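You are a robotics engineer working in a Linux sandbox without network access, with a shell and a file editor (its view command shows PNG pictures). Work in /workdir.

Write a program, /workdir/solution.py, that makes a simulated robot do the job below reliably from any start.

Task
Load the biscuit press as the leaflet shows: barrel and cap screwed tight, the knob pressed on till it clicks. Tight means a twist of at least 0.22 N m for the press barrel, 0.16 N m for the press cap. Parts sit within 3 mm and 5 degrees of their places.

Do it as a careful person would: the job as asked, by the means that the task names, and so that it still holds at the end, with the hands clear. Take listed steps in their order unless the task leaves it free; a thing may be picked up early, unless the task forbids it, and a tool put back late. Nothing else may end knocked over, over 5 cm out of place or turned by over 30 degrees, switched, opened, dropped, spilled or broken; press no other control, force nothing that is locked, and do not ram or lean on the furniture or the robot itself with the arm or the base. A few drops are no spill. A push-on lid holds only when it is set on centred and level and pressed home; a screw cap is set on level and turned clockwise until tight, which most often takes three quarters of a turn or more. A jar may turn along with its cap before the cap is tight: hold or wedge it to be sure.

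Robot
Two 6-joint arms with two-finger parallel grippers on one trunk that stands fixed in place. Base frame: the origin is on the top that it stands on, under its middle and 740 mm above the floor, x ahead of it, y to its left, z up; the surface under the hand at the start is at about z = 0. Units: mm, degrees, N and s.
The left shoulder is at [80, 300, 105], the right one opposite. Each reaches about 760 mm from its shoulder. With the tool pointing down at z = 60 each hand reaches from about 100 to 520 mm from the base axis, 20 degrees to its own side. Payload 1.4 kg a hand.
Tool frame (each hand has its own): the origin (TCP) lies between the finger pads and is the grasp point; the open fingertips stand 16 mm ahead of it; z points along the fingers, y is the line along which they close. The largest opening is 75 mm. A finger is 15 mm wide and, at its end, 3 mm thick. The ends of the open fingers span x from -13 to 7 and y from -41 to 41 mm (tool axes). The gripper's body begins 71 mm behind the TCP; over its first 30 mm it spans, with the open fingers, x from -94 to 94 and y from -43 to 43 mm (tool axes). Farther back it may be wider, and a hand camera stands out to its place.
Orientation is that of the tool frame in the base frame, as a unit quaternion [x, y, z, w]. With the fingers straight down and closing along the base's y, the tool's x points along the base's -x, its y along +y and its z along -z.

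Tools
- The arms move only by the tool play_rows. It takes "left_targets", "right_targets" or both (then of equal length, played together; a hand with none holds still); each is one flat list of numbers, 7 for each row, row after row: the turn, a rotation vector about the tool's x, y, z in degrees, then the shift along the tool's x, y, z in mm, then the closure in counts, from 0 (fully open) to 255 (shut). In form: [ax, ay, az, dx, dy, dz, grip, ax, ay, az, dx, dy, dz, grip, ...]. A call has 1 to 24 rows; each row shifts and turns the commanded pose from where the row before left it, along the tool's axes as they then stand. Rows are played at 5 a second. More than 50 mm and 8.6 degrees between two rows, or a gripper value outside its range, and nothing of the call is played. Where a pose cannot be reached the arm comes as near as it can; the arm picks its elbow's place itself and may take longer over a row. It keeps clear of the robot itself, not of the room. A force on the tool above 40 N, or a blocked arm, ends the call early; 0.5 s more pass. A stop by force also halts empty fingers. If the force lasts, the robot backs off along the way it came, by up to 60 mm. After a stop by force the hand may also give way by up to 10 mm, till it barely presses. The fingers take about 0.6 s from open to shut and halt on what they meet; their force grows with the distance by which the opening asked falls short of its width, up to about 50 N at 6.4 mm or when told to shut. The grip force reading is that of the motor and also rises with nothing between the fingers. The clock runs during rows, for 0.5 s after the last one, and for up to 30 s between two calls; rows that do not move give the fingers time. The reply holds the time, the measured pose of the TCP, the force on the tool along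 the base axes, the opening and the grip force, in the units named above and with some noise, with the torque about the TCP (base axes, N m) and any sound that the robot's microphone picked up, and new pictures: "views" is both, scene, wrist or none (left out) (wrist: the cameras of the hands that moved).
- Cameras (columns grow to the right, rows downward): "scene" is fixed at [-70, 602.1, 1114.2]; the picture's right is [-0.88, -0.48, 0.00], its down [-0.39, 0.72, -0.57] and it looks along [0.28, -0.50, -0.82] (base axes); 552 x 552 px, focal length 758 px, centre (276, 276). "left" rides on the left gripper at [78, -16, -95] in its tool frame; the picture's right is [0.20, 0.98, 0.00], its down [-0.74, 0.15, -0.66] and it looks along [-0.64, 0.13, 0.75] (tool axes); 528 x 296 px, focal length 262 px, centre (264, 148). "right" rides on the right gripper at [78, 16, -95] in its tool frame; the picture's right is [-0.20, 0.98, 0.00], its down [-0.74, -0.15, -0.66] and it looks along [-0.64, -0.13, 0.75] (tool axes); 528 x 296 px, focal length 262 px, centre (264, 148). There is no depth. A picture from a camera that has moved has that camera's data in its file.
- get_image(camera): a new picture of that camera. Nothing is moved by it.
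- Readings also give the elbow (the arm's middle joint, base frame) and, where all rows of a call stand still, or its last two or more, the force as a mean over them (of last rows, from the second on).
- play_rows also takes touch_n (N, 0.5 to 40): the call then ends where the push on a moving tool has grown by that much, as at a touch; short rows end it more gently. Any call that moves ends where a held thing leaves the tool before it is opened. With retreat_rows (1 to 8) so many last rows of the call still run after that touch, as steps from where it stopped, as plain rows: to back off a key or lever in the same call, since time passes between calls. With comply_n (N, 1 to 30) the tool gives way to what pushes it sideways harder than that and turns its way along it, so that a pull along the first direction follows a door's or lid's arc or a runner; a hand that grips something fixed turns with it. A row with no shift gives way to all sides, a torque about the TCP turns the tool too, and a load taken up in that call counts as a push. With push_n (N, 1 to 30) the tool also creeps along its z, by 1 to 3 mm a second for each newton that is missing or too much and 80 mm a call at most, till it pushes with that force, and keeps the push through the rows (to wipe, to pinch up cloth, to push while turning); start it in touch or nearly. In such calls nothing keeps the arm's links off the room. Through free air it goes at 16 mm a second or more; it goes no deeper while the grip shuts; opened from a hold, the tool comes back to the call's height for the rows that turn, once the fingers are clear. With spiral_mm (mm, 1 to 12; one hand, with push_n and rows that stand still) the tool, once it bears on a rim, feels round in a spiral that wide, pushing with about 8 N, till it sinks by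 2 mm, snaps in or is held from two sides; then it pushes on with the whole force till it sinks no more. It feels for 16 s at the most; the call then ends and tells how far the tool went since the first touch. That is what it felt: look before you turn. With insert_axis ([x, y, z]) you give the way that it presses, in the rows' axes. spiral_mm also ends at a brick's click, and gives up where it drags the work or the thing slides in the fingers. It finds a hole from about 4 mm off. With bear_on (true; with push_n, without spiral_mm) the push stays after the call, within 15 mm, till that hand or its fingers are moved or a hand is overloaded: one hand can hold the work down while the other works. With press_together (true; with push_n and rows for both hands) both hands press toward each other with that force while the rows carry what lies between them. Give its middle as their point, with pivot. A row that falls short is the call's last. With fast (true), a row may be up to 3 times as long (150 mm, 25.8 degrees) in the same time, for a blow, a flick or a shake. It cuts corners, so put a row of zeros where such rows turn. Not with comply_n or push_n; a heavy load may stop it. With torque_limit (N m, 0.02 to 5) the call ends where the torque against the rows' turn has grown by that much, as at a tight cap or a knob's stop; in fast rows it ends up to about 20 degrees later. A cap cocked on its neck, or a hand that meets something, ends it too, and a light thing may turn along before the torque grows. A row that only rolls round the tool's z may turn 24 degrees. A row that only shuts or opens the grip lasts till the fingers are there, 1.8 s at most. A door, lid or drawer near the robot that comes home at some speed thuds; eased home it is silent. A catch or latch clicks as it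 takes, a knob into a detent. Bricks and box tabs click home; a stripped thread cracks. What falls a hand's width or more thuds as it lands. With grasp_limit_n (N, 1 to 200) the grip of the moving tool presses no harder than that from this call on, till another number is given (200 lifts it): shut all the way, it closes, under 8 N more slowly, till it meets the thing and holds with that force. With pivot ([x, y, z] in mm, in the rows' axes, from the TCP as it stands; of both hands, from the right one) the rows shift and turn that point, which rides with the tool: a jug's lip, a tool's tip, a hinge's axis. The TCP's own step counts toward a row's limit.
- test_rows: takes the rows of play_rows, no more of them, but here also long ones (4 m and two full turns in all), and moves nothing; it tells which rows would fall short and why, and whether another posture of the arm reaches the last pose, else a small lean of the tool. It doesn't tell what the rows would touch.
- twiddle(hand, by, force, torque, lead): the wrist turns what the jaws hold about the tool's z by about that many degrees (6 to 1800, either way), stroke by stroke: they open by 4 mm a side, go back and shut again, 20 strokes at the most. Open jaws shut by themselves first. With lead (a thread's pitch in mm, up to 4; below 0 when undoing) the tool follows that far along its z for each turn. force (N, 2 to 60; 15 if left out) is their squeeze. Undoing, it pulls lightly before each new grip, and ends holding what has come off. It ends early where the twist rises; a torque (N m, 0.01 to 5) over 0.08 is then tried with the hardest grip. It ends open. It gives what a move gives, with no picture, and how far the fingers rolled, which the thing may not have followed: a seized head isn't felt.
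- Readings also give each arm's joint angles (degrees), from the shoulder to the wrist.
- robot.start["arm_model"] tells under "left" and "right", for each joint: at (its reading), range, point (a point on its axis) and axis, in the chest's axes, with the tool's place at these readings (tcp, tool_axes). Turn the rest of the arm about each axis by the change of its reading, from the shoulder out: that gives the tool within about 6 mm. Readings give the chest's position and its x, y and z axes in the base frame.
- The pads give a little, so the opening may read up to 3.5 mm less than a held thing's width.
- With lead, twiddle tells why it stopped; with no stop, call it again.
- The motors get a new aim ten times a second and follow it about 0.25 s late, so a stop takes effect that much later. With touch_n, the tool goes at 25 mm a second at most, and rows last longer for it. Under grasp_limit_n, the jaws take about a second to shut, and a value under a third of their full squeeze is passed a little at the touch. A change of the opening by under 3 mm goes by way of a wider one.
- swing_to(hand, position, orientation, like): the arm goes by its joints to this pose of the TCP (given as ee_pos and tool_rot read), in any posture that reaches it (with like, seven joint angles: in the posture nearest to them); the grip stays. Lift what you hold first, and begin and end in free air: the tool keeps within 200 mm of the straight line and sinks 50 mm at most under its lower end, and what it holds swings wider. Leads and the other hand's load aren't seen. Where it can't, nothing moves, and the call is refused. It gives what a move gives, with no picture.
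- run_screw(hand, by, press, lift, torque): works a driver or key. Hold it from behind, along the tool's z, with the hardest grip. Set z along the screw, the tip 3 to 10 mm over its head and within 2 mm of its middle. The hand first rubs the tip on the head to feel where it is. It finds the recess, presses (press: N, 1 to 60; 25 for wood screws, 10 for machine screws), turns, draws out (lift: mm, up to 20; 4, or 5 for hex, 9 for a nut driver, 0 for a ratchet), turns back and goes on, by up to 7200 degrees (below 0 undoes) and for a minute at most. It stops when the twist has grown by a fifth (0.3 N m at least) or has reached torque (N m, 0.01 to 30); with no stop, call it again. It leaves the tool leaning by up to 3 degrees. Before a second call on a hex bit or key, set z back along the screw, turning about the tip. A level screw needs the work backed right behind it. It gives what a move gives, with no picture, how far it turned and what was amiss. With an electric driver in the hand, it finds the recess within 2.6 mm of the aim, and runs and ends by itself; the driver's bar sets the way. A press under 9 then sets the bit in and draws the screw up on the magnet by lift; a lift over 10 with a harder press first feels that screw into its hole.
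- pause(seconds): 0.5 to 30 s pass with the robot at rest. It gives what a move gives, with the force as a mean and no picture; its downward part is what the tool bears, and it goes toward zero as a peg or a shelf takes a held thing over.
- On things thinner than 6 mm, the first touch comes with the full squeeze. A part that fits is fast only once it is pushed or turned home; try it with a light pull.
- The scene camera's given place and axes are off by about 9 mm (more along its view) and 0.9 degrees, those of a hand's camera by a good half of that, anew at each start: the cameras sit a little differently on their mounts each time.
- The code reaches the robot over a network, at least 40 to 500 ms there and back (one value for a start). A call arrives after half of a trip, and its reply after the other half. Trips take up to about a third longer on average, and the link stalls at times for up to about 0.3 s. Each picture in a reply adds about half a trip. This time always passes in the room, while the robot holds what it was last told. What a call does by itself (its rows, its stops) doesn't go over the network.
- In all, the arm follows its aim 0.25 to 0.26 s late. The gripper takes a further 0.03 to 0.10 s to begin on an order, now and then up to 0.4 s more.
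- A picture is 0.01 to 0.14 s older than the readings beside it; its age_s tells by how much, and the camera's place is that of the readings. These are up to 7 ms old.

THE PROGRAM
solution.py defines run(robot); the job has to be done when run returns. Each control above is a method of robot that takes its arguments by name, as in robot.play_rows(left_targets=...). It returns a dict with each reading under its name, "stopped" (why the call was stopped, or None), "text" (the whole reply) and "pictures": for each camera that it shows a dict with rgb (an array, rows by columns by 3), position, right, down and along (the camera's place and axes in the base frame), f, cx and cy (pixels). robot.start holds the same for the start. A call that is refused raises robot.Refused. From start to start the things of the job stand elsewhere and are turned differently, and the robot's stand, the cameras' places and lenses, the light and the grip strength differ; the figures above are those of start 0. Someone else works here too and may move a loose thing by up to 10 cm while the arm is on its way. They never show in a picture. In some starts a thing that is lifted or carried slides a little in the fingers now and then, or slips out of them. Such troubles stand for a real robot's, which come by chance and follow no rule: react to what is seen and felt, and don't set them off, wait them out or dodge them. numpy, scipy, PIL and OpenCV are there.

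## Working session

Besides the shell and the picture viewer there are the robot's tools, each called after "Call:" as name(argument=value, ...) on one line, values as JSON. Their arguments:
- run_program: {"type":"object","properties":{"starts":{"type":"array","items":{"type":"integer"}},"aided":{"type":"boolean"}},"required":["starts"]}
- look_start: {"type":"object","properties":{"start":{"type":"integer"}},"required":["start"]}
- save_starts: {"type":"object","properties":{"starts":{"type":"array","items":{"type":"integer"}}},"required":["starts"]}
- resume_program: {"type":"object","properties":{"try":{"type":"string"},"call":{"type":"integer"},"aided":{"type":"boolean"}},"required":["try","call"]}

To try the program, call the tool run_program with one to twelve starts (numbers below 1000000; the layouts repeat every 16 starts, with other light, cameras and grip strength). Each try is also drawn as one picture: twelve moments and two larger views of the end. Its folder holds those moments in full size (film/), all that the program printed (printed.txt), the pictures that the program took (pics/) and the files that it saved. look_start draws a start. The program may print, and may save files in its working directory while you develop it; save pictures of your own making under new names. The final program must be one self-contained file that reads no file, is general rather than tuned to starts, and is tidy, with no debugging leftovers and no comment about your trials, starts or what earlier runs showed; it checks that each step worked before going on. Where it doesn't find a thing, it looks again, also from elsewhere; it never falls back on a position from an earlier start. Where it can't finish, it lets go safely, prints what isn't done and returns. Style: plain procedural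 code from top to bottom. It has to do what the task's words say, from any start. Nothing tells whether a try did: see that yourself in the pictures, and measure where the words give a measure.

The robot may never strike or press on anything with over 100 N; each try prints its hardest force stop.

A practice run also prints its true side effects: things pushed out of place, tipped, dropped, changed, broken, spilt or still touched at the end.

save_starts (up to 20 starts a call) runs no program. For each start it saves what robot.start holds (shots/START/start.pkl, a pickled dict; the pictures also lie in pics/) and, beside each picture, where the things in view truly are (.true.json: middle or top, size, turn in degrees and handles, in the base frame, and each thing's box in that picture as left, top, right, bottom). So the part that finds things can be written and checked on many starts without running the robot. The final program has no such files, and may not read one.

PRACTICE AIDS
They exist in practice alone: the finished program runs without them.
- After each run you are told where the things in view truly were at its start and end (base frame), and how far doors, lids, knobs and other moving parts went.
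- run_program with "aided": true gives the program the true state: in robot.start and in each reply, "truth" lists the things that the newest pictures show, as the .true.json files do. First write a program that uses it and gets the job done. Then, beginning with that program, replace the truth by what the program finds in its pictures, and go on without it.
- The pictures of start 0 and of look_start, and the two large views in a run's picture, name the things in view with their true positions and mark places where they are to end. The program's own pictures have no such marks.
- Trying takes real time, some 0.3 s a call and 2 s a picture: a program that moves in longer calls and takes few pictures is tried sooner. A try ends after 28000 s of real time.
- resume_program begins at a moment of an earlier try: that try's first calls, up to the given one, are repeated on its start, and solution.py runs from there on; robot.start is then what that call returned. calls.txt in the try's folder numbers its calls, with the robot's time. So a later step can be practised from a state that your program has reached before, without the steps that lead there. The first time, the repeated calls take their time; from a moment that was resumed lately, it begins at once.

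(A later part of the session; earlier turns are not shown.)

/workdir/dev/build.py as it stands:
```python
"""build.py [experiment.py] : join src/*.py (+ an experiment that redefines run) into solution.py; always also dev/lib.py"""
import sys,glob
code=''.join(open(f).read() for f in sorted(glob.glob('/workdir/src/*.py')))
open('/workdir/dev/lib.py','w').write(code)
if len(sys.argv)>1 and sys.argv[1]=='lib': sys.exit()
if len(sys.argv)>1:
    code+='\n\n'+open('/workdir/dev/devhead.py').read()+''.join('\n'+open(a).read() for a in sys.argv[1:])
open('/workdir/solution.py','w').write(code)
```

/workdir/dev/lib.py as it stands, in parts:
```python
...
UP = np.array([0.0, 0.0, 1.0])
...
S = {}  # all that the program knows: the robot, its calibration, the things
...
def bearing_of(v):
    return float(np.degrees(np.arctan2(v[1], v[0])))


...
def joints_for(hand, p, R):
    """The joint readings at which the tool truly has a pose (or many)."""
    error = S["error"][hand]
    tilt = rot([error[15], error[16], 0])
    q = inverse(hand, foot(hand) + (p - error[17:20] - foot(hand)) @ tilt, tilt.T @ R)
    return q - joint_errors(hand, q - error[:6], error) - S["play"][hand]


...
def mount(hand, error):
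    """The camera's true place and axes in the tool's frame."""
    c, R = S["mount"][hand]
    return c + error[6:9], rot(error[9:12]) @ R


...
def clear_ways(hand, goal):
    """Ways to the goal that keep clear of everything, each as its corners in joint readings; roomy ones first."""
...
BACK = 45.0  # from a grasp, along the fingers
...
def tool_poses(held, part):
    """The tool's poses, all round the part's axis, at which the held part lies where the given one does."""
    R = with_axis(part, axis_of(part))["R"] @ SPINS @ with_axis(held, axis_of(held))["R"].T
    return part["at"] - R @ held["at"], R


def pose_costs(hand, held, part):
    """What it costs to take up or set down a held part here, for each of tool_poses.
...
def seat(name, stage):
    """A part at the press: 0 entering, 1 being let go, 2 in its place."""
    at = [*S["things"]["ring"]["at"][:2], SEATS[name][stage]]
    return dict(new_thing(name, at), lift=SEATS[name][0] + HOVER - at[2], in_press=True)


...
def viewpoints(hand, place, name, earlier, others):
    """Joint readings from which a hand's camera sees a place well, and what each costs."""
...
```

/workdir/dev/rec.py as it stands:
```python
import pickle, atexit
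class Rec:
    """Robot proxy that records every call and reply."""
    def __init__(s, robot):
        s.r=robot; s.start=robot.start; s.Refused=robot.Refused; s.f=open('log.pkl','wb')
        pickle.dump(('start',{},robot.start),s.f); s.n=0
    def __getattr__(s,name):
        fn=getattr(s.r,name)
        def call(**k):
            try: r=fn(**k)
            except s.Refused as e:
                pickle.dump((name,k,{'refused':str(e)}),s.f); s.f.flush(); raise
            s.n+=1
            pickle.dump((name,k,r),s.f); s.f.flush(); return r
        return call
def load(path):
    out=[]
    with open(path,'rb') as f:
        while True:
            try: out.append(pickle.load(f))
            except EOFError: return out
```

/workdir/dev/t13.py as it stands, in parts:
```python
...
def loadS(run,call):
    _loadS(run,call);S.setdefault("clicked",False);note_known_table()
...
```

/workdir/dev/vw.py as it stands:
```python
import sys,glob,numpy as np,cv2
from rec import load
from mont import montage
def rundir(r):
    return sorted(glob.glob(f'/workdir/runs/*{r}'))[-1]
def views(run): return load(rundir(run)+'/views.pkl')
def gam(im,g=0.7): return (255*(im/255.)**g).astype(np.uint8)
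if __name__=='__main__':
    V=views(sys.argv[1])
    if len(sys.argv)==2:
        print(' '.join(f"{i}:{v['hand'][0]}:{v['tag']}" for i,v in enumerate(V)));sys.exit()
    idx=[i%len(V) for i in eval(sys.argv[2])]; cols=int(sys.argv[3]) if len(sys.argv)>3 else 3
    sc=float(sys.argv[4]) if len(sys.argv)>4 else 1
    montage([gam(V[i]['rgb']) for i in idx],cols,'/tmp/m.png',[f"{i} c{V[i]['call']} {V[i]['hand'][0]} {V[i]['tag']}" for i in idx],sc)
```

```bash
cd /workdir; cat runs/042_start77/dev.txt | grep -v "every row is in reach" | cut -c1-200 | awk '/put cocoa/{f=1} f' | head -70; grep -B4 "ring is not where" runs/042_start72/dev.txt runs/042_start78/dev.txt runs/042_start82/dev.txt | grep -v "every row" | cut -c1-220
```

```text
[261] ===== put cocoa roll t=469 real=623
[267]   best_fits ['63r', '64r'] cocoa roll [482.3  -5.4  -0.2] tilt 0.0@168 fit 0.45 | next [(90, 0.18), (90, 0.15)]
[267]   move right cost 1.8 lean 20 world 20 to press
[271]    again ['65r'] cocoa roll fit 0.43 d [-0.2 -0.1 -0.1]
[273]    again ['66r'] cocoa roll fit 0.43 d [ 0.1  0.1 -0.1]
[276]    again ['67r'] cocoa roll fit 0.42 d [ 0.1 -0.  -0. ]
[279]    in hand ['68r'] held [ 6.1  0.2 25.8] lean 20.4 y-0.0 fit 0.42
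[284]    in hand ['70l', '71r'] held [ 5.2  0.4 26.9] lean 19.9 y-0.1 fit 0.45
[284]    again ['70l', '71r'] ring fit 0.41 d [-0.  0. -0.]
[290]    in hand ['72l', '73r'] held [ 4.7  0.4 26.3] lean 19.9 y-0.1 fit 0.46
[290]    again ['72l', '73r'] ring fit 0.43 d [0.1 0.1 0. ]
[296]    lined up F [ 0.4 -0.8 -0.8] Tz 0.01 w 40.8 foot [ -0.    0.3 133.1] goal [  0.   0. 119.]
[297]    lowered 119 F [-0.2  2.8  0.9] Tz -0.03 w 40.8 foot [  1.2   0.2 119.5]
[303]    again ['74l', '75r'] ring fit 0.48 d [ 0.2  0.1 -0. ]
[303]    seated ['74l', '75r'] cocoa roll 0.65 cocoa roll [141.9  82.7  49.6] tilt 1.8@57 fit 0.19 ring [142.5  82.7   0. ]
[303] ===== put plunger t=524 real=684
[312]   best_fits ['76l', '77l'] plunger [191.7   1.9   0. ] tilt 0.1@65 fit 0.42 | next [(99, np.float64(0.06)), (99, np.float64(0.04))]
[312]   move right cost 1.5 lean 30 world 30 to press
[318]    again ['78r'] plunger fit 0.36 d [ 0.7  0.5 -0. ]
[320]    again ['79r'] plunger fit 0.40 d [-0.5 -0.4  0. ]
[324]    again ['80r'] plunger fit 0.44 d [-0.1 -0.3  0. ]
[327]    in hand ['81r'] held [37.9 -0.1 69.9] lean 29.6 y0.3 fit 0.42
[332]    in hand ['83l', '84r'] held [37.7  0.4 69.6] lean 29.5 y0.2 fit 0.40
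[332] TROUBLE the ring is not where it was < see_again see_press line_up go_in insert put_in_place keep_trying run fit 0.21
[343]   best_fits ['85l', '86l'] ring [142.   82.8  -0. ] tilt 0.1@5 fit 0.49 | next [(180, 0.13)]
[343] ===== put plunger t=607 real=764
[350]    in hand ['88l', '89r'] held [37.8  0.7 69.2] lean 29.7 y0.1 fit 0.40
[350] TROUBLE the ring is not where it was < see_again see_press line_up go_in insert put_in_place keep_trying run fit 0.18
[361]   best_fits ['90l', '91l'] ring [141.9  82.9  -0. ] tilt 0.1@4 fit 0.48 | next [(180, 0.11)]
[361] ===== put plunger t=648 real=803
[368]    in hand ['93l', '94r'] held [38.   0.5 68.6] lean 29.8 y0.1 fit 0.40
[368] TROUBLE the ring is not where it was < see_again see_press line_up go_in insert put_in_place keep_trying run fit 0.16
[379]   best_fits ['95l', '96l'] ring [141.8  82.9   0.1] tilt 0.1@62 fit 0.47 | next [(180, 0.1)]
[379] ===== put plunger t=687 real=842
[384]    in hand ['97r'] held [38.1  0.7 68.6] lean 29.6 y0.1 fit 0.45
[402]   best_fits ['98l', '99l'] plunger [294.  127.7   0.1] tilt 0.1@-174 fit 0.43 | next [(99, np.float64(0.04)), (99, np.float64(0.03))]
[402]   move right cost 1.5 lean 30 world 30 to press
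[407]    again ['100r'] plunger fit 0.42 d [ 0.1 -0.  -0. ]
[409]    again ['101r'] plunger fit 0.42 d [-0.1 -0.1  0. ]
[412]    again ['102r'] plunger fit 0.48 d [-0.4 -0.3  0.1]
[415]    in hand ['103r'] held [38.6  0.7 69.9] lean 29.4 y-0.2 fit 0.45
[420]    in hand ['105l', '106r'] held [39.   1.  68.8] lean 30.0 y-0.2 fit 0.40
[420] TROUBLE the ring is not where it was < see_again see_press line_up go_in insert put_in_place keep_trying run fit 0.16
[421] TROUBLE the plunger could not be fitted < keep_trying run fit 0.16
[425]    in hand ['107r'] held [39.6  1.  68.2] lean 29.8 y-0.0 fit 0.47
[435] END t=788 real=926
runs/042_start72/dev.txt-[37]   best_fits ['16r', '17r'] ring [ 316.8 -120.7    0.1] tilt 0.1@-118 fit 0.68 | next [(180, 0.27)]
runs/042_start72/dev.txt-[37]   move right cost 1.1 lean -0 world 0 to ring [204. -52.   0.] tilt 0.0@0 fit 0.00
runs/042_start72/dev.txt:[40] TROUBLE the ring is not where it was < see_again take put_in_place keep_trying run fit 0.05
--
runs/042_start78/dev.txt-[38]   best_fits ['16r', '17r'] ring [198.9  -5.1   0.2] tilt 0.0@-144 fit 0.67 | next [(180, 0.27)]
runs/042_start78/dev.txt-[38]   move left cost 5.9 lean 10 world 10 to ring [220. -12.   0.] tilt 0.0@0 fit 0.00
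runs/042_start78/dev.txt:[43] TROUBLE the ring is not where it was < see_again take put_in_place keep_trying run fit 0.05
--
runs/042_start82/dev.txt-[223]    swing left lean 0 push 27.0 turned 14 of 125 stop True z 124.6 F [ 0.9 -0.4 -2.1] Tz -0.01 w 48.6
runs/042_start82/dev.txt-[225]    swing left lean 0 push 27.0 turned 8 of 12 stop False z 116.8 F [ 2.1  7.3 20.3] Tz 0.53 w 48.6
runs/042_start82/dev.txt:[238] TROUBLE the ring is not where it was < see_again see_press is_seated tighten keep_trying run fit 0.02
```

```bash
cd /workdir/dev; cat ov.py t13.py | head -70; python3 vw.py 042_start77 "[83,84,88,89,105,106]" 2 1.2
```

```text
"""ov.py RUN idx crop scale : crops round the centre"""
from offl import *
import sys
V=views(sys.argv[1]);idx=eval(sys.argv[2]);x0,y0,x1,y1=eval(sys.argv[3]) if len(sys.argv)>3 else (114,0,414,230);sc=float(sys.argv[4]) if len(sys.argv)>4 else 1.6
montage([cv2.resize(gam(V[i]['rgb'],0.8)[y0:y1,x0:x1],None,fx=sc,fy=sc,interpolation=cv2.INTER_CUBIC) for i in idx],int(sys.argv[5]) if len(sys.argv)>5 else 3,'/tmp/m.png',[str(i) for i in idx],1)
import sys,pickle,numpy as np
import lib
from lib import *
from vw import rundir
np.set_printoptions(precision=1,suppress=True,linewidth=200)
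def loadS(run,call):
    _loadS(run,call);S.setdefault("clicked",False);note_known_table()
def _loadS(run,call):
    S.clear();S.update(pickle.load(open(rundir(run)+f'/S_{call}.pkl','rb')))
def why(hand,q,balls=None):
    balls=body_balls(hand) if balls is None else balls
    points,radii=arm_balls(hand,q[None],balls);points=points[0]
    beyond=-S["known"][cells(points, PLAN[0, 0], CELL, PLAN.shape[:2])]
    g={'table':points[:,2],'beyond':np.maximum(points[:,2]-BEYOND_HEIGHT,-beyond),'robot':robot_distance(points)-10}
    for t in standing(): g[t['name']]=thing_distance(t,points)
    theirs,sizes=arm_balls(OTHER[hand],read_joints(OTHER[hand])[None],body_balls(OTHER[hand]))
    g['other']=(cdist(points,theirs[0])-sizes).min(1)-15
    o=sorted((float((v-radii).min()),k,int(np.argmin(v-radii))-len(radii)) for k,v in g.items())[:3]
    return q.round(),'room %.0f'%joint_room(q),[(round(a),b,c) for a,b,c in o]
if __name__=='__main__':
  for run,call in (('028_start52',182),('028_start56',248)):
    loadS(run,call)
    print(run,S['barred'],S['things']['ring']['at'])
    for h in HANDS: print(h,why(h,read_joints(h)))
    hand,lean,first,last=stroke_range('barrel');print(hand,lean,first,last)
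    gp=on_axis(seat('barrel',1),95);S['grip'][hand]=0
    q=joints_for(hand,*turn_pose('barrel',gp+38*UP,lean+10,(first+last)/2))
    print('goal',why(hand,q)); print('park',why(hand,PARKED))
    print(len(list(islice(clear_ways(hand,q),5))),len(list(islice(clear_ways(hand,PARKED),5))))
```

View /tmp/m.png

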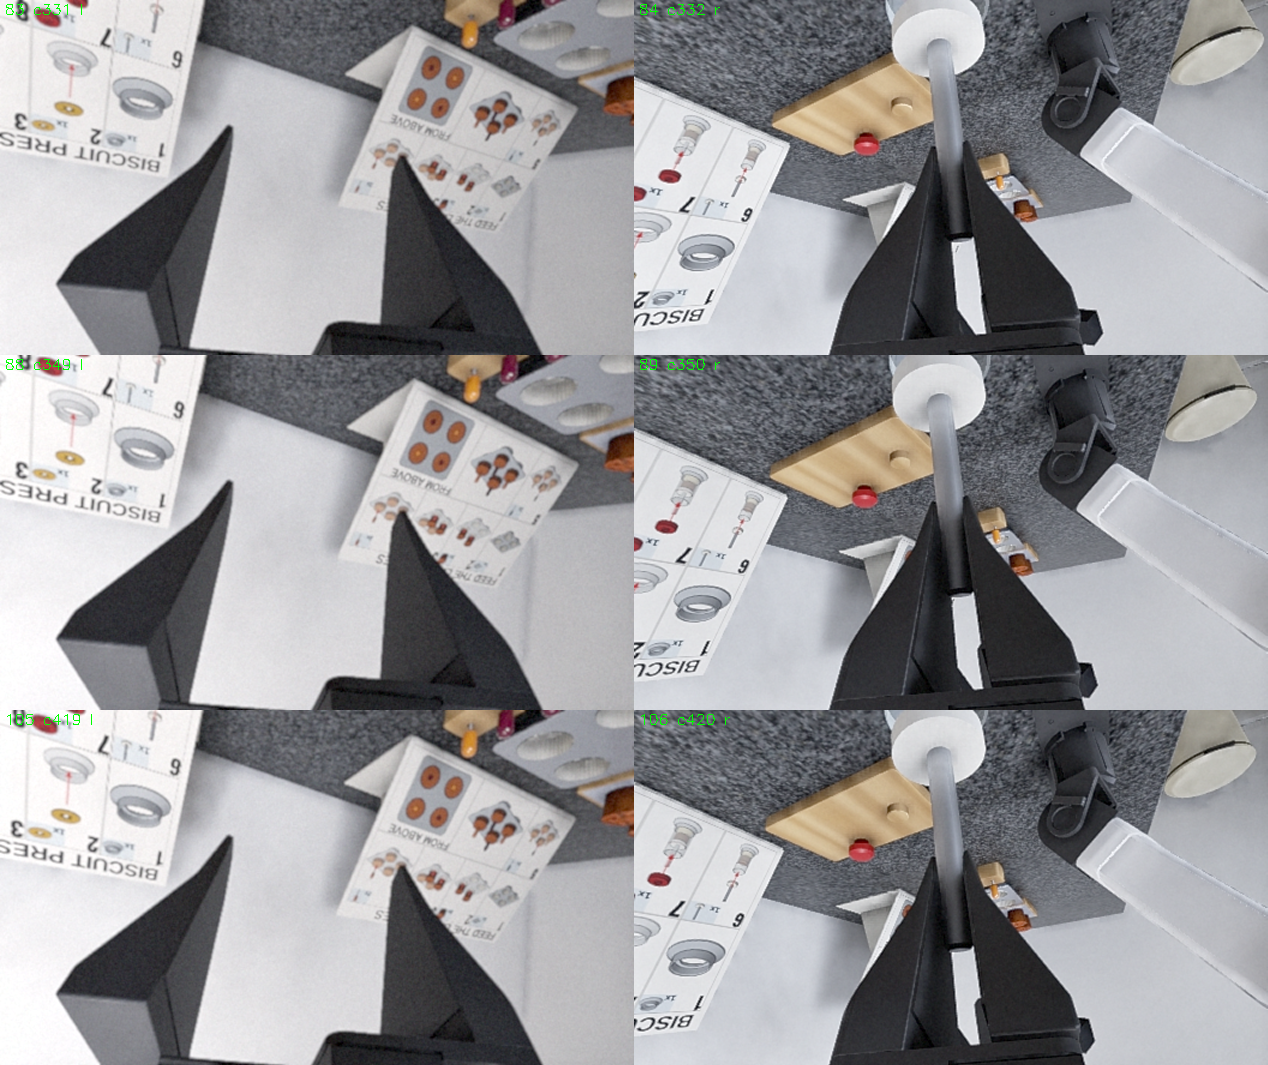

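```bash
cd /workdir; cat src/65_plan.py src/50_room.py
```

```text
# --------------------------------------------------------- planning a grasp

ORDER = ("ring", "disc", "barrel", "plain roll", "cocoa roll", "plunger", "cap", "knob")
# How a part is gripped: its width there, the force, and points on its axis as (height, how far ahead of the TCP).
GRIPS = {
    "ring": (60, 35, ((23, 8), (25, 11))),
    "disc": (50, 20, ((1, 7), (1, 15))),
    "barrel": (52, 35, ((95, 4), (78, 4))),
    "plain roll": (42, 12, ((23, 8), (24, 11))),
    "cocoa roll": (42, 12, ((23, 8), (24, 11))),
    "plunger": (12, 35, ((90, 6), (78, 6), (80, 11))),
    "cap": (60, 35, ((12, 8), (12, 11))),
    "knob": (38, 35, ((17, 8), (15, 11), (19, 11))),
}
# Heights of a part's foot over the table: where it enters the press, where it is let go, and its place.
SEATS = {
    "disc": (41, 41, 16),
    "barrel": (30, 24, 18),
    "plain roll": (128, 119, 18),
    "cocoa roll": (128, 119, 48),
    "plunger": (128, 78, 78),
    "cap": (183, 121.5, 116),
    "knob": (183, 169, 169),
}
HOVER = 16.0  # over the entry, for a last look
FINGERTIP = 16.0  # ahead of the TCP
BACK = 45.0  # from a grasp, along the fingers
LEANS = sorted([*range(-170, 181, 10), -135, -45, 45, 135])
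SPINS = np.array([rot([0, 0, bearing]) for bearing in range(0, 360, 15)])


def jaw_gap(name):
    return min(GRIPS[name][0] + 22.0, 75.0)


def with_axis(part, axis):
    """The part turned about its middle to this axis, with its y level."""
    R = rot([0, 0, bearing_of(axis)]) @ rot([0, angle(axis, UP), 0])
    return dict(part, R=R, at=middle(part) - HEIGHT[part["name"]] / 2 * R[:, 2])


def grasps(name):
    """The ways to hold a part, each as the part in the tool's frame, with a cost."""
    return [dict(new_thing(name, depth * UP - height * R[:, 2], R), cost=max(depth - GRIPS[name][2][0][1], 0) / 2)
            for height, depth in GRIPS[name][2] for R in (facing(0, lean).T for lean in LEANS)]


def tool_poses(held, part):
    """The tool's poses, all round the part's axis, at which the held part lies where the given one does."""
    R = with_axis(part, axis_of(part))["R"] @ SPINS @ with_axis(held, axis_of(held))["R"].T
    return part["at"] - R @ held["at"], R


def pose_costs(hand, held, part):
    """What it costs to take up or set down a held part here, for each of tool_poses.

    The hand rises with the part as far as its "lift" says, and backs off without it.
    """
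    name, (p, R) = part["name"], tool_poses(held, part)
    lift = part.get("lift", 35) * UP
    places = [p, p - BACK * R[:, :, 2], p + lift / 2, p + lift]
    q = joints_for(hand, np.array(places), np.array([R] * 4))
    room, gap = joint_room(q).min(0), np.full(len(p), -99.0)
    fit = (room > 5) & (np.abs(R[:, 2, 1]) < 0.3)
    if fit.any():
        balls = hand_balls(hand, jaw_gap(name))
        gaps = clearance(hand, q[:, fit].reshape(-1, 6), balls, standing(name)).reshape(4, -1)
        gap[fit] = np.minimum(gaps.min(0), (thing_distance(held, balls[:, :3]) - balls[:, 3]).min())
    lean = np.degrees(np.arccos(np.clip(-R[:, 2, 2], -1, 1)))
    cost = (lean / 35) ** 2 + np.maximum(20 - room, 0) / 8 + np.maximum(8 - gap, 0) / 3 + 10 * np.abs(R[:, 2, 1])
    cost += 2 * np.maximum(R[:, 2, 0], 0) + (np.nan_to_num(q[0, :, 5]) / 110) ** 2 + part.get("cost", 0)
    cost += np.maximum(lean - 50, 0) / 5 * part.get("in_press", False)
    return np.where(gap > (-0.8 if name == "disc" else 1.0), cost, np.inf)


def moves_to(part, goals):
    """For each goal that one grasp can take a part to, the cheapest way; the best first."""
    ends, takes, moves = [dict(part, cost=0)], [], []
    if part["name"] in ROLLS and angle(axis_of(part), UP) > 45:
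        ends.append(with_axis(ends[0], -axis_of(part)))
    for hand, held, end in product(HANDS, grasps(part["name"]), ends):
        costs, (p, R) = pose_costs(hand, held, end) + held["cost"], tool_poses(held, end)
        k = np.argmin(costs)
        takes.append({"cost": costs[k], "hand": hand, "held": held, "part": end, "p": p[k], "R": R[k]})
    for goal in goals:
        best = {"cost": np.inf}
        for take in sorted(takes, key=by_cost):
            if take["cost"] < best["cost"]:
                cost = take["cost"] + pose_costs(take["hand"], take["held"], goal).min()
                best = min(best, dict(take, cost=cost, goal=goal), key=by_cost)
        moves += [best] * bool(best["cost"] < np.inf)
    return sorted(moves, key=by_cost)


def by_cost(option):
    return option["cost"]


def seat(name, stage):
    """A part at the press: 0 entering, 1 being let go, 2 in its place."""
    at = [*S["things"]["ring"]["at"][:2], SEATS[name][stage]]
    return dict(new_thing(name, at), lift=SEATS[name][0] + HOVER - at[2], in_press=True)


def table_goals(name, tilts, most):
    """Ways to set a part down on the bare table, far from everything; for the ring, in good reach of both arms."""
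    places = np.mgrid[100:400:8.0, -340:341:8.0].reshape(2, -1).T
    gaps = [thing_distance(thing, np.c_[places, np.full(len(places), z)]) + 30 * (thing["name"] in BOARDS)
            for thing in standing(name) for z in (10, 150)]
    room = np.min(gaps + [robot_distance(np.c_[places, np.full(len(places), 10)]) - 30], 0)
    near, far = np.sort([np.linalg.norm(places - foot(hand)[:2], axis=1) for hand in HANDS], 0)
    cost = np.maximum(125 - room, 0) ** 2 / 900 + np.maximum(np.abs(near - 275) - 15, 0) / (15 if name == "ring" else 40)
    cost += np.maximum(far - 385, 0) / (30 if name == "ring" else 400)
    spots = []
    for k in np.argsort(cost):
        if len(spots) < most and room[k] > 70 and all(norm(places[k] - places[j]) > 60 for j in spots):
            spots.append(k)
    return [dict(shifted(resting(name, places[k], tilt, heading), 6 * UP * (name == "disc")), cost=cost[k])
            for k in spots for tilt in tilts for heading in (range(0, 360, 45) if tilt % 180 else [0])]


def next_move(part):
    """The move that brings a part to its place, or else to where it can be grasped better."""
    name, tilt = part["name"], angle(axis_of(part), UP)
    places = table_goals(name, [0], 4) if name == "ring" else [seat(name, 1)]
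    moves = moves_to(part, places)[:1]
    for tilts, most in (([0], 2), ([99 if name == "plunger" else 95 if tilt > 110 else 90] * (tilt > 45), 8), ([180] * (tilt > 110), 2)):
        if not moves or min(moves, key=by_cost)["cost"] > 9:
            for move in moves_to(part, table_goals(name, tilts, 4))[:most]:
                onward = [step["cost"] for step in moves_to(move["goal"], places)]
                moves.append(dict(move, cost=move["cost"] + 2 + min(onward + [12 + angle(axis_of(move["goal"]), UP) / 10])))
    if not moves:
        raise Trouble("there is no way to grasp the %s" % name)
    return min(moves, key=by_cost)


# ------------------------------------------------- keeping clear of things

TRUNK = [(0, 0, 56, 45), (0, 0, 40, 800)]  # upright cylinders of (x, y, radius, height)
FOOT_BLOCK = (44.0, 204.0, 55.0)  # what the robot keeps clear of under each arm
WORK_AREA = np.array([[-70.0, -560.0], [600.0, 380.0]])
BEYOND_HEIGHT = 120.0  # the hands keep this high where the table is not known to be free
CELL = 4.0
PLAN = np.moveaxis(np.mgrid[-96:640:CELL, -600:560:CELL], 0, -1)  # the places (x, y) of a plan's cells


def cells(places, origin, size, shape):
    """The indices, in a grid of this shape, of the cells that these places lie in."""
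    indices = np.clip((places[..., :2] - origin) / size + 0.5, 0, np.array(shape) - 1).astype(int)
    return indices[..., 0], indices[..., 1]


def note_known_table():
    """Work out how far each cell lies inside what is known: the work area, table seen bare, and the things found."""
    known = (S["map"][1][cells(PLAN, MAP_ORIGIN, 1.0, MAP_SHAPE)] > 0) & (PLAN[:, :, 0] > 0)
    known |= ((PLAN > WORK_AREA[0]) & (PLAN < WORK_AREA[1])).all(2)
    for thing in standing("leaflet"):
        known |= thing_distance(thing, np.dstack([PLAN, np.full(known.shape, middle(thing)[2])])) < 16
    known[[0, -1]] = known[:, [0, -1]] = False
    S["known"] = CELL * (distance_transform_edt(known) - distance_transform_edt(~known))


def hand_balls(hand, width):
    """The hand as balls of (x, y, z, radius) in the tool's frame."""
    balls = []
    for z in (16, 8, 0, -10, -20, -32, -44, -55, -66):
        back, thick = max(-7 - 1.2 * (16 - z), -92), min(2.5 + 0.31 * (16 - z), 24)
        balls += [(x, s * (width / 2 + y), z, 0) for x in np.linspace(7, back, int((7 - back) / 14) + 1)
                  for y in (0, thick) for s in (1, -1)]
    balls += [(x, y, -81, 11) for x in np.linspace(-85, -3, 6) for y in np.linspace(-36, 36, 5)]
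    balls += [(x, -SIDE[hand] * x / 5, z, r) for x, z, r in ((20, -115, 14), (40, -112, 12), (60, -108, 12), (86, -103, 21))]
    return np.array(balls + [(-44, 0, z, 36) for z in (-115, -140, -166)], float)


def held_balls(part):
    rims = [circle(r, z, 12) for r, low, high in BULK[part["name"]]
            for z in np.linspace(low, high, int((high - low) / 16) + 2)]
    points = part["at"] + np.concatenate(rims) @ part["R"].T
    return np.c_[points, np.zeros(len(points))]


def arm_balls(hand, q, balls):
    """Places and radii of the hand's balls and the arm's, for each set of joint readings."""
    error = S["error"][hand]
    p, R, joints = forward(hand, q + joint_errors(hand, q, error))
    shoulder, elbow, wrist = (joints[k][0] for k in (1, 2, 3))
    links = [shoulder + (elbow - shoulder) * k for k in (0.75, 1)]
    links += [elbow + (wrist - elbow) * k for k in (0.2, 0.4, 0.6, 0.8, 1)]
    points = np.concatenate([p[:, None] + balls[:, :3] @ R.transpose(0, 2, 1), np.stack(links, 1)], 1)
    points = (points - foot(hand)) @ rot([error[15], error[16], 0]).T + foot(hand) + error[17:20]
    return points, np.r_[balls[:, 3], 42, 55, 60, 50, 45, 42, 45]


def robot_distance(points):
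    """How far points are from the robot's trunk and the arms' feet."""
    posts = TRUNK + [(*foot(hand)[:2], 48, 150) for hand in HANDS]
    gaps = [cylinder_distance(points - [x, y, 0], r, 0, h) for x, y, r, h in posts]
    return np.min(gaps + [box_distance(points - foot(hand), FOOT_BLOCK) for hand in HANDS], 0)


def upper_arm_distance(points):
    """How far the hand's balls are from its own upper arm, for places as arm_balls gives them."""
    along = points[:, -6:-5] - points[:, -7:-6]
    along = along / np.linalg.norm(along, axis=2, keepdims=True)
    out = points - points[:, -6:-5]
    gaps = np.linalg.norm(out - along * np.clip((out * along).sum(2, keepdims=True), -264, 0), axis=2) - 40
    gaps[:, -7:] = np.inf
    return gaps


def body_balls(hand, width=None, held=None):
    """Balls of the hand and of a part in it, as they are now unless given."""
    if width is None:
        width, held = max(opening(hand), 75 * (1 - S["grip"][hand] / 255)), S["held"][hand]
    balls = hand_balls(hand, width)
    return balls if held is None else np.r_[balls, held_balls(held)]


def standing(*but):
    """The known things that no hand holds."""
    but += tuple(part["name"] for part in S["held"].values() if part)
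    return [part for name, thing in S["things"].items() if name not in but
            for part in members(thing) if part["name"] not in but]


def clearance(hand, q, balls, things, others=()):
    """For each set of joint readings, how far the arm keeps from the table, the things and the robot.

    The other arm counts at each of the joint readings in others.
    """
    q = np.atleast_2d(q)
    points, radii = arm_balls(hand, q, balls)
    inside = S["known"][cells(points, PLAN[0, 0], CELL, PLAN.shape[:2])]
    gaps = [points[..., 2], np.maximum(points[..., 2] - BEYOND_HEIGHT, inside), robot_distance(points) - 10]
    gaps += [upper_arm_distance(points)] + [thing_distance(thing, points) for thing in things]
    for other in others:
        theirs, sizes = arm_balls(OTHER[hand], other[None], body_balls(OTHER[hand]))
        theirs, sizes = np.r_[theirs[0, :-14:4], theirs[0, -14:]], np.r_[sizes[:-14:4], sizes[-14:]]
        gaps.append((cdist(points.reshape(-1, 3), theirs) - sizes).min(1).reshape(len(q), -1) - 20)
    barred = [3 * np.linalg.norm(q - refused, axis=1) - 25 for refused in S["barred"][hand]]
    return np.min([(np.min(gaps, 0) - radii).min(1)] + barred, 0)


def joint_steps(q0, q1, degrees):
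    n = int(np.ceil(max(np.abs(q1 - q0).max(), 1e-6) / degrees))
    return q0 + (q1 - q0) * (np.arange(n)[:, None] + 1) / n


def robot_agrees(legs):
    """Whether the robot would take its arms through these (hand, joint readings), one after the other.

    A posture that it refuses for its own body's sake is barred from then on.
    """
    now, steps = {hand: read_joints(hand) for hand in HANDS}, []
    for hand, q in legs:
        steps.append((hand, now[hand], q))
        now[hand] = q
    degrees = sum(np.abs(q1 - q0).max() for _, q0, q1 in steps) / (23 - len(steps)) + 1
    steps = [(hand, q) for hand, q0, q1 in steps for q in joint_steps(q0, q1, degrees)]
    poses, rows = dict(S["aim"]), {hand: [] for hand in HANDS}
    for hand, q in steps:
        (p0, R0), poses[hand] = poses[hand], forward(hand, q)[:2]
        rows[hand] += [*rotvec(R0.T @ poses[hand][1]), *R0.T @ (poses[hand][0] - p0), S["grip"][hand]]
        rows[OTHER[hand]] += still(OTHER[hand])[0]
    text = call("test_rows", **{hand + "_targets": [float(x) for x in rows[hand]] for hand in HANDS})["text"]
    refused = re.search(r"row (\d+): the arm would meet the robot's body", text)
    if refused:
        hand, q = steps[int(refused[1]) - 1]
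        S["barred"][hand].append(q)
    return "fall short" not in text


def clear_ways(hand, goal):
    """Ways to the goal that keep clear of everything, each as its corners in joint readings; roomy ones first."""
    start, balls, things, others = read_joints(hand), body_balls(hand), standing(), [read_joints(OTHER[hand])]
    ends = np.array([start, goal])
    end_gaps, end_places = clearance(hand, ends, balls, things, others), forward(hand, ends)[0]

    def spare_room(q):
        from_ends = (end_gaps - 1 + margin / 90 * cdist(forward(hand, q)[0], end_places)).min(1)
        return clearance(hand, q, balls, things, others) - np.minimum(margin, from_ends)

    def free(q0, q1):
        q = joint_steps(q0, q1, 2.0)
        if joint_room(q).min() < min(2.0, joint_room(ends).min() - 1):
            return False
        return all(spare_room(q[k::4]).min() >= 0 for k in range(min(4, len(q))))

    def length(*way):
        return sum(norm((b - a) * [1.5, 1.5, 1.5, 1, 1, 0.5]) for a, b in zip(way, way[1:]))

    for margin in (22.0, 10.0):
        if free(start, goal):
            yield [goal]
        firsts, lasts = [], []
        for spread in (12, 20, 30, 50):
            shares = np.clip(S["chance"].uniform(-0.3, 1.3, (300, 1)), 0, 1)
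            vias = start + (goal - start) * shares + S["chance"].normal(0, spread, (300, 6))
            vias = vias[joint_room(vias) > 4]
            vias = vias[spare_room(vias) > 10] if len(vias) else vias
            for via in sorted(vias, key=lambda q: length(start, q, goal))[:50]:
                first, last = free(start, via), free(via, goal)
                if first and last:
                    yield [via, goal]
                firsts, lasts = firsts + [via] * first, lasts + [via] * last
            pairs = sorted(product(firsts[-25:], lasts[-25:]), key=lambda pair: length(start, *pair, goal))
            yield from ([a, b, goal] for a, b in pairs[::len(pairs) // 60 + 1] if free(a, b))


def joint_rows(hand, way, degrees=4.5):
    """Rows that lead the arm from where it is through corners in joint readings."""
    poses, q0 = [], read_joints(hand)
    for q1 in way:
        poses += zip(*forward(hand, np.r_[joint_steps(q0, q1, degrees), [q1]])[:2])
        q0 = q1
    return rows_through(hand, poses, 40.0)


def try_travel(hand, goal, then=(), tries=4):
    """Take the arm through free air to these joint readings, if there is a way there and on through the legs in then."""
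    for way in islice(clear_ways(hand, goal), tries):
        if robot_agrees([(hand, q) for q in way] + list(then)):
            S["lag"][hand] = np.zeros(6)
            reply = play({hand: joint_rows(hand, way)})
            (p0, R0), (p1, R1) = S["aim"][hand], read_pose(hand)
            S["aim"][hand] = ((p0 + p1) / 2, R0 @ rot(rotvec(R0.T @ R1) / 2))
            if reply["stopped"] or norm(p1 - p0) > 35:
                raise Bump("the %s arm was held up on its way" % hand)
            return True
    return False


def travel(hand, goal, then=()):
    """As try_travel, but a goal that there is no way to is barred, so that the next plan is another."""
    if not try_travel(hand, goal, [(hand, q) for q in then], 12):
        S["barred"][hand] += [goal] * (goal is not PARKED)
        raise Trouble("the %s arm has no free way" % hand)
```

```bash
cd /workdir; grep -n "move.*to ring\|move.*to press\|ring \[" runs/042_start77/dev.txt | cut -c1-150 | head; sed -n '/^\[327\]/,/^\[332\] TR/p' runs/042_start77/dev.txt | cut -c1-200; sed -n '/^\[219\]/,/^\[275\]/p' runs/042_start82/dev.txt | grep -v "every row"| cut -c1-200; ls runs/042_start77/*.pkl
```

```text
9:[29]   ring [416.8  77.5   0.2] tilt 0.1@-2 fit 0.67
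16:[35]   best_fits ['16l', '17l'] ring [416.5  77.4   0.1] tilt 0.0@136 fit 0.66 | next [(180, 0.25)]
17:[35]   move left cost 7.3 lean 10 world 10 to ring [132.  84.   0.] tilt 0.0@0 fit 0.00
27:[65]   best_fits ['23l', '24l'] ring [133.1  83.6   0.1] tilt 0.1@70 fit 0.67 | next [(180, 0.27)]
32:[72]   move left cost 2.1 lean -0 world 0 to press
45:[102]    seated ['34l', '35r'] disc 0.16 disc [132.8  84.9  16.2] tilt 0.6@-24 fit 0.45 ring [133.   83.8   0.6]
51:[111]   move right cost 0.7 lean 20 world 20 to press
64:[141]    seated ['45l', '46r'] barrel 0.11 barrel [132.   82.9  23.7] tilt 0.2@55 fit 0.37 ring [131.9  82.2   0.7]
81:[213]    seated ['48l', '49l'] barrel 0.10 barrel [142.3  82.1  17.9] tilt 0.4@91 fit 0.38 ring [142.2  82.5   0.1]
86:[220]   move right cost 2.3 lean 20 world 20 to press
[327]    in hand ['81r'] held [37.9 -0.1 69.9] lean 29.6 y0.3 fit 0.42
[328]    robot: every row is in reach
[332]    in hand ['83l', '84r'] held [37.7  0.4 69.6] lean 29.5 y0.2 fit 0.40
[332] TROUBLE the ring is not where it was < see_again see_press line_up go_in insert put_in_place keep_trying run fit 0.21
runs/042_start77/S_102.pkl
runs/042_start77/S_141.pkl
runs/042_start77/S_213.pkl
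runs/042_start77/S_261.pkl
runs/042_start77/S_29.pkl
runs/042_start77/S_303.pkl
runs/042_start77/S_343.pkl
runs/042_start77/S_361.pkl
runs/042_start77/S_379.pkl
runs/042_start77/S_65.pkl
runs/042_start77/log.pkl
runs/042_start77/views.pkl
```

```bash
cd /workdir/dev; python3 build.py lib; cat > t29.py <<'E'
from t13 import *
import time
loadS('042_start77',343)
print({n:t['at'].round() for n,t in S['things'].items()})
hand='right';goal=seat('plunger',1)
costs=pose_costs(hand,S['held'][hand],goal);print(costs.round(1))
P,RR=tool_poses(S['held'][hand],goal)
lib.robot_agrees=lambda legs:True
for k in np.argsort(costs)[:6]:
    if costs[k]==np.inf: break
    p,R=P[k],RR[k]
    over,*on=joints_for(hand,np.array([p+goal['lift']*UP,p,p-BACK*R[:,2]]),R)
    S['read']['right_joint angles']=list(over) if len(S['read']['right_joint angles'])==6 else None
    place=np.r_[goal['at'][:2],128]
    fake={'c':p+goal['lift']*UP+R@mount(hand,S['error'][hand])[0]}
    o=viewpoints('left',place,'ring',[fake],[over,*on])
    print(k,costs[k].round(1),bearing_of(R[:,2]).round(),over.round(),len(o),[round(x['cost'],1) for x in o][:6])
    for x in o[:3]: print('   ',x['q'].round(),len(list(islice(clear_ways('left',x['q']),2))))
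E
OMP_NUM_THREADS=1 python3 t29.py; grep -n "def read_joints" -A3 ../src/*.py; cat ../src/20_move.py
```

```text
{'first board': array([354., -96.,   0.]), 'second board': array([359., 273.,   0.]), 'leaflet': array([644.,  69., 100.]), 'cap': array([ 378., -203.,    0.]), 'knob': array([385., 312.,  18.]), 'ring': array([142.,  83.,  -0.]), 'plunger': array([192.,   2.,   0.]), 'stand': array([291., 271.,  18.])}
[inf inf inf inf inf inf inf inf inf inf inf inf inf inf inf inf inf 0.7 0.9 1.5 2.4 inf inf inf]
../src/10_arm.py:169:def read_joints(hand):
../src/10_arm.py-170-    return np.delete(np.array(S["read"][hand + "_joint angles"], float), 2)
../src/10_arm.py-171-
../src/10_arm.py-172-


# ------------------------------------------------------------------ motion

SOFTNESS = np.degrees(1 / np.array([80.0, 80, 80, 10, 10, 10]))  # of the joints, in degrees for a N m


def call(name, **arguments):
    try:
        reply = getattr(S["robot"], name)(**arguments)
    except S["robot"].Refused as refusal:
        S["aim"] = {hand: read_pose(hand) for hand in HANDS}
        raise Trouble("a call was refused (%s)" % refusal) from refusal
    S["read"].update({k: v for k, v in reply.items() if k != "pictures"})
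    S["clicked"] |= bool(re.search("snap|click", reply["text"]))
    return reply


def counts(width):
    return float(np.clip(255 * (1 - width / 75), 0, 255))


def rows_through(hand, poses, step):
    """Rows that lead the arm's aim through these poses (as read), in even steps."""
    rows, (p0, R0) = [], S["aim"][hand]
    for p1, R1 in poses:
        turn = rotvec(R0.T @ R1)
        n = int(max(1, np.ceil(norm(turn) / 8.4), np.ceil(norm(p1 - p0) / step)))
        for i in range(n):
            shift = (R0 @ rot(turn * i / n)).T @ (p1 - p0) / n
            rows.append([*(turn / n), *shift, S["grip"][hand]])
        p0, R0 = p1, R1
    S["aim"][hand] = (p0, R0)
    return rows


def still(hand, n=1):
    return [[0.0] * 6 + [S["grip"][hand]]] * n


def play(rows, **options):
    """Play rows for one hand or both; the reply of the last call."""
    n = max(len(r) for r in rows.values())
    rows = {hand: r + still(hand, n - len(r)) for hand, r in rows.items()}
    for i in range(0, n, 24):
        targets = {hand + "_targets": [float(x) for row in r[i:i + 24] for x in row] for hand, r in rows.items()}
        reply = call("play_rows", **targets, **options)
        if reply["stopped"] or "out of reach" in reply["text"]:
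            S["aim"].update({hand: read_pose(hand) for hand in rows})
            break
    for hand in rows:
        check_hold(hand)
    if "out of reach" in reply["text"]:
        raise Trouble("an arm fell short of its aim")
    return reply


def check_hold(hand):
    part = S["held"][hand]
    if part and opening(hand) < GRIPS[part["name"]][0] - 6:
        S["held"][hand], S["things"][part["name"]] = None, resting(part["name"], tool(hand)[0])
        raise Trouble("the %s slipped out of the fingers" % part["name"])


def levers(hand, q):
    """The joints' torques for each N and N m that the tool bears on something with."""
    p, _, joints = forward(hand, q)
    return np.array([np.r_[np.cross(axis, p - at) / 1000, axis] for at, axis in joints])


def stiffness(hand):
    """The N that it takes to lift the tool by a millimetre."""
    return 0.001 / (np.radians(SOFTNESS) @ levers(hand, read_joints(hand))[:, 2] ** 2)


def aim_for(hand, p, R, push=0.0):
    """The aim that brings the tool to a true pose and has it push straight down there."""
    q = joints_for(hand, p, R)
    if joint_room(q) < -3:
        raise Trouble("a pose is out of the %s arm's reach" % hand)
    return forward(hand, q + S["lag"][hand] - push * SOFTNESS * levers(hand, q)[:, 2])[:2]


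def move(hand, p, R, step=20.0, push=0.0, **options):
    """Move the tool in a straight line to a true pose."""
    return play({hand: rows_through(hand, [aim_for(hand, p, R, push)], step)}, **options)


def settle(hand, p, R, within=0.6, tries=8):
    """Take out what the soft joints leave short of a pose in free air; height counts less."""
    for _ in range(tries):
        p0, R0 = tool(hand)
        if norm((p - p0) * [1, 1, 0.4]) < within and norm(rotvec(R0.T @ R)) < 1:
            return
        S["lag"][hand] = np.clip(S["lag"][hand] + 0.8 * (joints_for(hand, p, R) - joints_for(hand, p0, R0)), -4, 4)
        move(hand, p, R)


def set_jaws(hand, width, **options):
    S["grip"][hand] = counts(width)
    return play({hand: still(hand)}, **options)Traceback (most recent call last):
  File "/workdir/dev/t29.py", line 17, in <module>
    print(k,costs[k].round(1),bearing_of(R[:,2]).round(),over.round(),len(o),[round(x['cost'],1) for x in o][:6])
                              ^^^^^^^^^^^^^^^^^^^^^^^^
AttributeError: 'float' object has no attribute 'round'
```

```bash
cd /workdir/dev; sed -i "s/bearing_of(R\[:,2\]).round()/round(bearing_of(R[:,2]))/; s/S\['read'\]\['right_joint angles'\]=.*/S['read']['right_joint angles']=list(np.insert(over,2,0))/" t29.py; OMP_NUM_THREADS=1 python3 t29.py; cat ../src/10_arm.py | sed -n 1,184p
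```

```text
{'first board': array([354., -96.,   0.]), 'second board': array([359., 273.,   0.]), 'leaflet': array([644.,  69., 100.]), 'cap': array([ 378., -203.,    0.]), 'knob': array([385., 312.,  18.]), 'ring': array([142.,  83.,  -0.]), 'plunger': array([192.,   2.,   0.]), 'stand': array([291., 271.,  18.])}
[inf inf inf inf inf inf inf inf inf inf inf inf inf inf inf inf inf 0.7 0.9 1.5 2.4 inf inf inf]
17 0.7 75 [77. 12. 69. 68. 88. -3.] 0 []
18 0.9 90 [ 75.  13.  68.  69.  80. -17.] 0 []
19 1.5 105 [ 74.  15.  65.  73.  72. -33.] 0 []
20 2.4 120 [ 72.  19.  59.  80.  66. -49.] 0 []
"""Load the biscuit press.

The hand cameras are calibrated on the speckle of the table top. The parts are
found by fitting their round shapes to the pictures, stood upright where need
be, and put together in the leaflet's order, each step checked by eye or feel.
"""
import re
from functools import cache
from itertools import islice, product

import cv2
import numpy as np
from scipy.linalg import block_diag
from scipy.ndimage import distance_transform_edt
from scipy.spatial.distance import cdist
from scipy.spatial.transform import Rotation

HANDS = ("left", "right")
SIDE = {"left": 1.0, "right": -1.0}
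OTHER = {"left": "right", "right": "left"}
UP = np.array([0.0, 0.0, 1.0])
DOWN = np.diag([-1.0, 1.0, -1.0])

S = {}  # all that the program knows: the robot, its calibration, the things


class Trouble(Exception):
    """A step did not work out."""


class Bump(Trouble):
    """A hand met something that was not known to be there."""


# ---------------------------------------------------------------- geometry

def rot(degrees):
    return cv2.Rodrigues(np.radians(np.asarray(degrees, float)))[0]


def rotvec(matrix):
    return Rotation.from_matrix(matrix).as_rotvec(degrees=True)


def norm(v):
    return float(np.linalg.norm(v))


def unit(v):
    return np.asarray(v, float) / max(norm(v), 1e-9)


def angle(a, b):
    return float(np.degrees(np.arccos(np.clip(unit(a) @ unit(b), -1, 1))))


def turn_onto(a, b):
    """The shortest turn that takes direction a to direction b."""
    return rot(unit(np.cross(a, b)) * angle(a, b))


def level(bearing):
    return np.array([np.cos(np.radians(bearing)), np.sin(np.radians(bearing)), 0.0])


def bearing_of(v):
    return float(np.degrees(np.arctan2(v[1], v[0])))


def across(axis):
    """Two directions square to an axis and to each other."""
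    a = unit(np.cross(axis, UP if abs(axis[2]) < 0.9 else [1.0, 0.0, 0.0]))
    return a, np.cross(axis, a)


def facing(bearing, lean=0.0, bank=0.0):
    """Fingers down, the camera looking along a bearing; lean raises its gaze."""
    return rot([0, 0, bearing]) @ rot([bank, 0, 0]) @ rot([0, -lean, 0]) @ DOWN


# -------------------------------------------------------------- kinematics

JOINT_LOW = np.array([-148.0, -88.0, 2.0, -88.0, 2.0, -118.0])
JOINT_HIGH = np.array([173.0, 118.0, 150.0, 88.0, 178.0, 118.0])
JOINT_ZERO = np.array([0.0, 0.0, 90.0, 90.0, 90.0, 0.0])
JOINT_POINTS = np.array([[0, 0, 0], [20, 0, 105], [20, 0, 369], [265, 0, 429],
                         [265, 0, 355], [265, 0, 355]], float)
TCP_AT_ZERO = np.array([221.0, 0.0, 188.7])
WRIST_IN_TOOL = np.array([-44.0, 0.0, -166.3])

# How an arm differs from its readings: joint offsets (6), the camera's shift (3)
# and turn (3) on its mount, the give of the joints under weight (3), and the
# tilt (2) and shift (3) of the arm's foot.
ERROR_MEAN = np.array([0] * 12 + [0.35, 0, 0.9, 0, -0.8, 0, 0, -2.0])
ERROR_SPREAD = np.array([2, 0.7, 0.8, 3, 2, 3, 5, 3, 5, 0.5, 0.5, 0.5,
                         0.15, 0.25, 0.2, 0.1, 0.7, 0.5, 0.5, 2.0])
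PLAY_SPREAD = np.array([0.1, 0.06, 0.06, 0.12, 0.12, 0.12])


def foot(hand):
    return np.array([60.0, 300.0 * SIDE[hand], 0.0])


def forward(hand, q):
    """The tool's pose at these joint angles (one set or many), and each joint's place and axis."""
    s, turns = SIDE[hand], np.radians(q - JOINT_ZERO)[..., None, None]
    axes = np.array([[0, 0, -s], [0, 1, 0], [0, 1, 0], [0, 1, 0], [s, 0, 0], [0, 0, s]], float)
    R, t, joints = np.eye(3) + 0 * turns[..., 0, :, :], foot(hand), []
    for k, (point, axis) in enumerate(zip(JOINT_POINTS, axes)):
        (x, y, z), turn, place = axis, turns[..., k, :, :], R @ point + t
        skew = np.array([[0, -z, y], [z, 0, -x], [-y, x, 0]])
        joints.append((place, R @ axis))
        R = R @ (np.eye(3) + np.sin(turn) * skew + (1 - np.cos(turn)) * (skew @ skew))
        t = place - R @ point
    return R @ TCP_AT_ZERO + t, R @ DOWN, joints


def inverse(hand, p, R):
    """The joint angles for one tool pose or many; nan where it is out of reach."""
    x, y, z = np.moveaxis(p + R @ WRIST_IN_TOOL - foot(hand) - JOINT_POINTS[1, 2] * UP, -1, 0)
    yaw = np.arctan2(y, x)
    ahead = np.cos(yaw)[..., None] * R[..., 0, :] + np.sin(yaw)[..., None] * R[..., 1, :]
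    aside = np.cos(yaw)[..., None] * R[..., 1, :] - np.sin(yaw)[..., None] * R[..., 0, :]
    pitch, side = np.arctan2(-ahead[..., 2], -R[..., 2, 2]), np.arcsin(np.clip(aside[..., 2], -1, 1))
    roll = np.arctan2(-aside[..., 0], aside[..., 1])
    out, high = np.hypot(x, y) - 20 + 74 * np.sin(pitch), z + 74 * np.cos(pitch)
    upper, fore = 264.0, np.hypot(245, 60)
    cosine = (out ** 2 + high ** 2 - upper ** 2 - fore ** 2) / (2 * upper * fore)
    bend = np.arccos(np.where(np.abs(cosine) < 0.97, cosine, np.nan))
    shoulder = np.arctan2(out, high) - np.arctan2(fore * np.sin(bend), upper + fore * cosine)
    elbow, s = bend - np.arctan2(245, 60), SIDE[hand]
    return JOINT_ZERO + np.degrees(np.stack([-s * yaw, shoulder, elbow, pitch - shoulder - elbow, s * side, s * roll], -1))


def joint_errors(hand, q, error):
    p, R, joints = forward(hand, q)
    weight = p + R @ [-40, 0, -110]
    levers = [(weight - at)[..., 0] * axis[..., 1] - (weight - at)[..., 1] * axis[..., 0] for at, axis in joints]
    load = np.stack(levers, -1) / 300
    give = np.r_[0, error[12:15], 0.2, 0] * load + np.array([0, 0, 0, 0.1, 0.12, 0.05]) * np.tanh(load / 0.02)
    return error[:6] + give


def true_pose(hand, p, R, q, error, play):
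    """Where the tool truly is when it reads (p, R) at joint angles q."""
    p0, R0, _ = forward(hand, q)
    p1, R1, _ = forward(hand, q + joint_errors(hand, q, error) + play)
    tilt = rot([error[15], error[16], 0])
    p1 = p1 + R1 @ R0.T @ (p - p0)
    return foot(hand) + tilt @ (p1 - foot(hand)) + error[17:20], tilt @ R1 @ R0.T @ R


def joints_for(hand, p, R):
    """The joint readings at which the tool truly has a pose (or many)."""
    error = S["error"][hand]
    tilt = rot([error[15], error[16], 0])
    q = inverse(hand, foot(hand) + (p - error[17:20] - foot(hand)) @ tilt, tilt.T @ R)
    return q - joint_errors(hand, q - error[:6], error) - S["play"][hand]


def joint_room(q):
    """Degrees to the nearest end of a joint's range, or till the wrist comes too near the first joint's axis."""
    upper, fore, wrist = np.moveaxis(np.cumsum(np.radians(q - JOINT_ZERO)[..., 1:4], -1), -1, 0)
    out = 20 + 264 * np.sin(upper) + 245 * np.cos(fore) + 60 * np.sin(fore) - 74 * np.sin(wrist)
    room = np.minimum(np.minimum(q - JOINT_LOW, JOINT_HIGH - q).min(-1), (out - 70) / 5)
    return np.nan_to_num(room, nan=-99.0)


def read_joints(hand):
    return np.delete(np.array(S["read"][hand + "_joint angles"], float), 2)


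def read_pose(hand):
    read = S["read"]
    return np.array(read[hand + "_ee_pos"], float), Rotation.from_quat(read[hand + "_tool_rot"]).as_matrix()


def tool(hand):
    """The tool's true pose now."""
    return true_pose(hand, *read_pose(hand), read_joints(hand), S["error"][hand], S["play"][hand])


def opening(hand):
    return float(S["read"][hand + "_width"])
```

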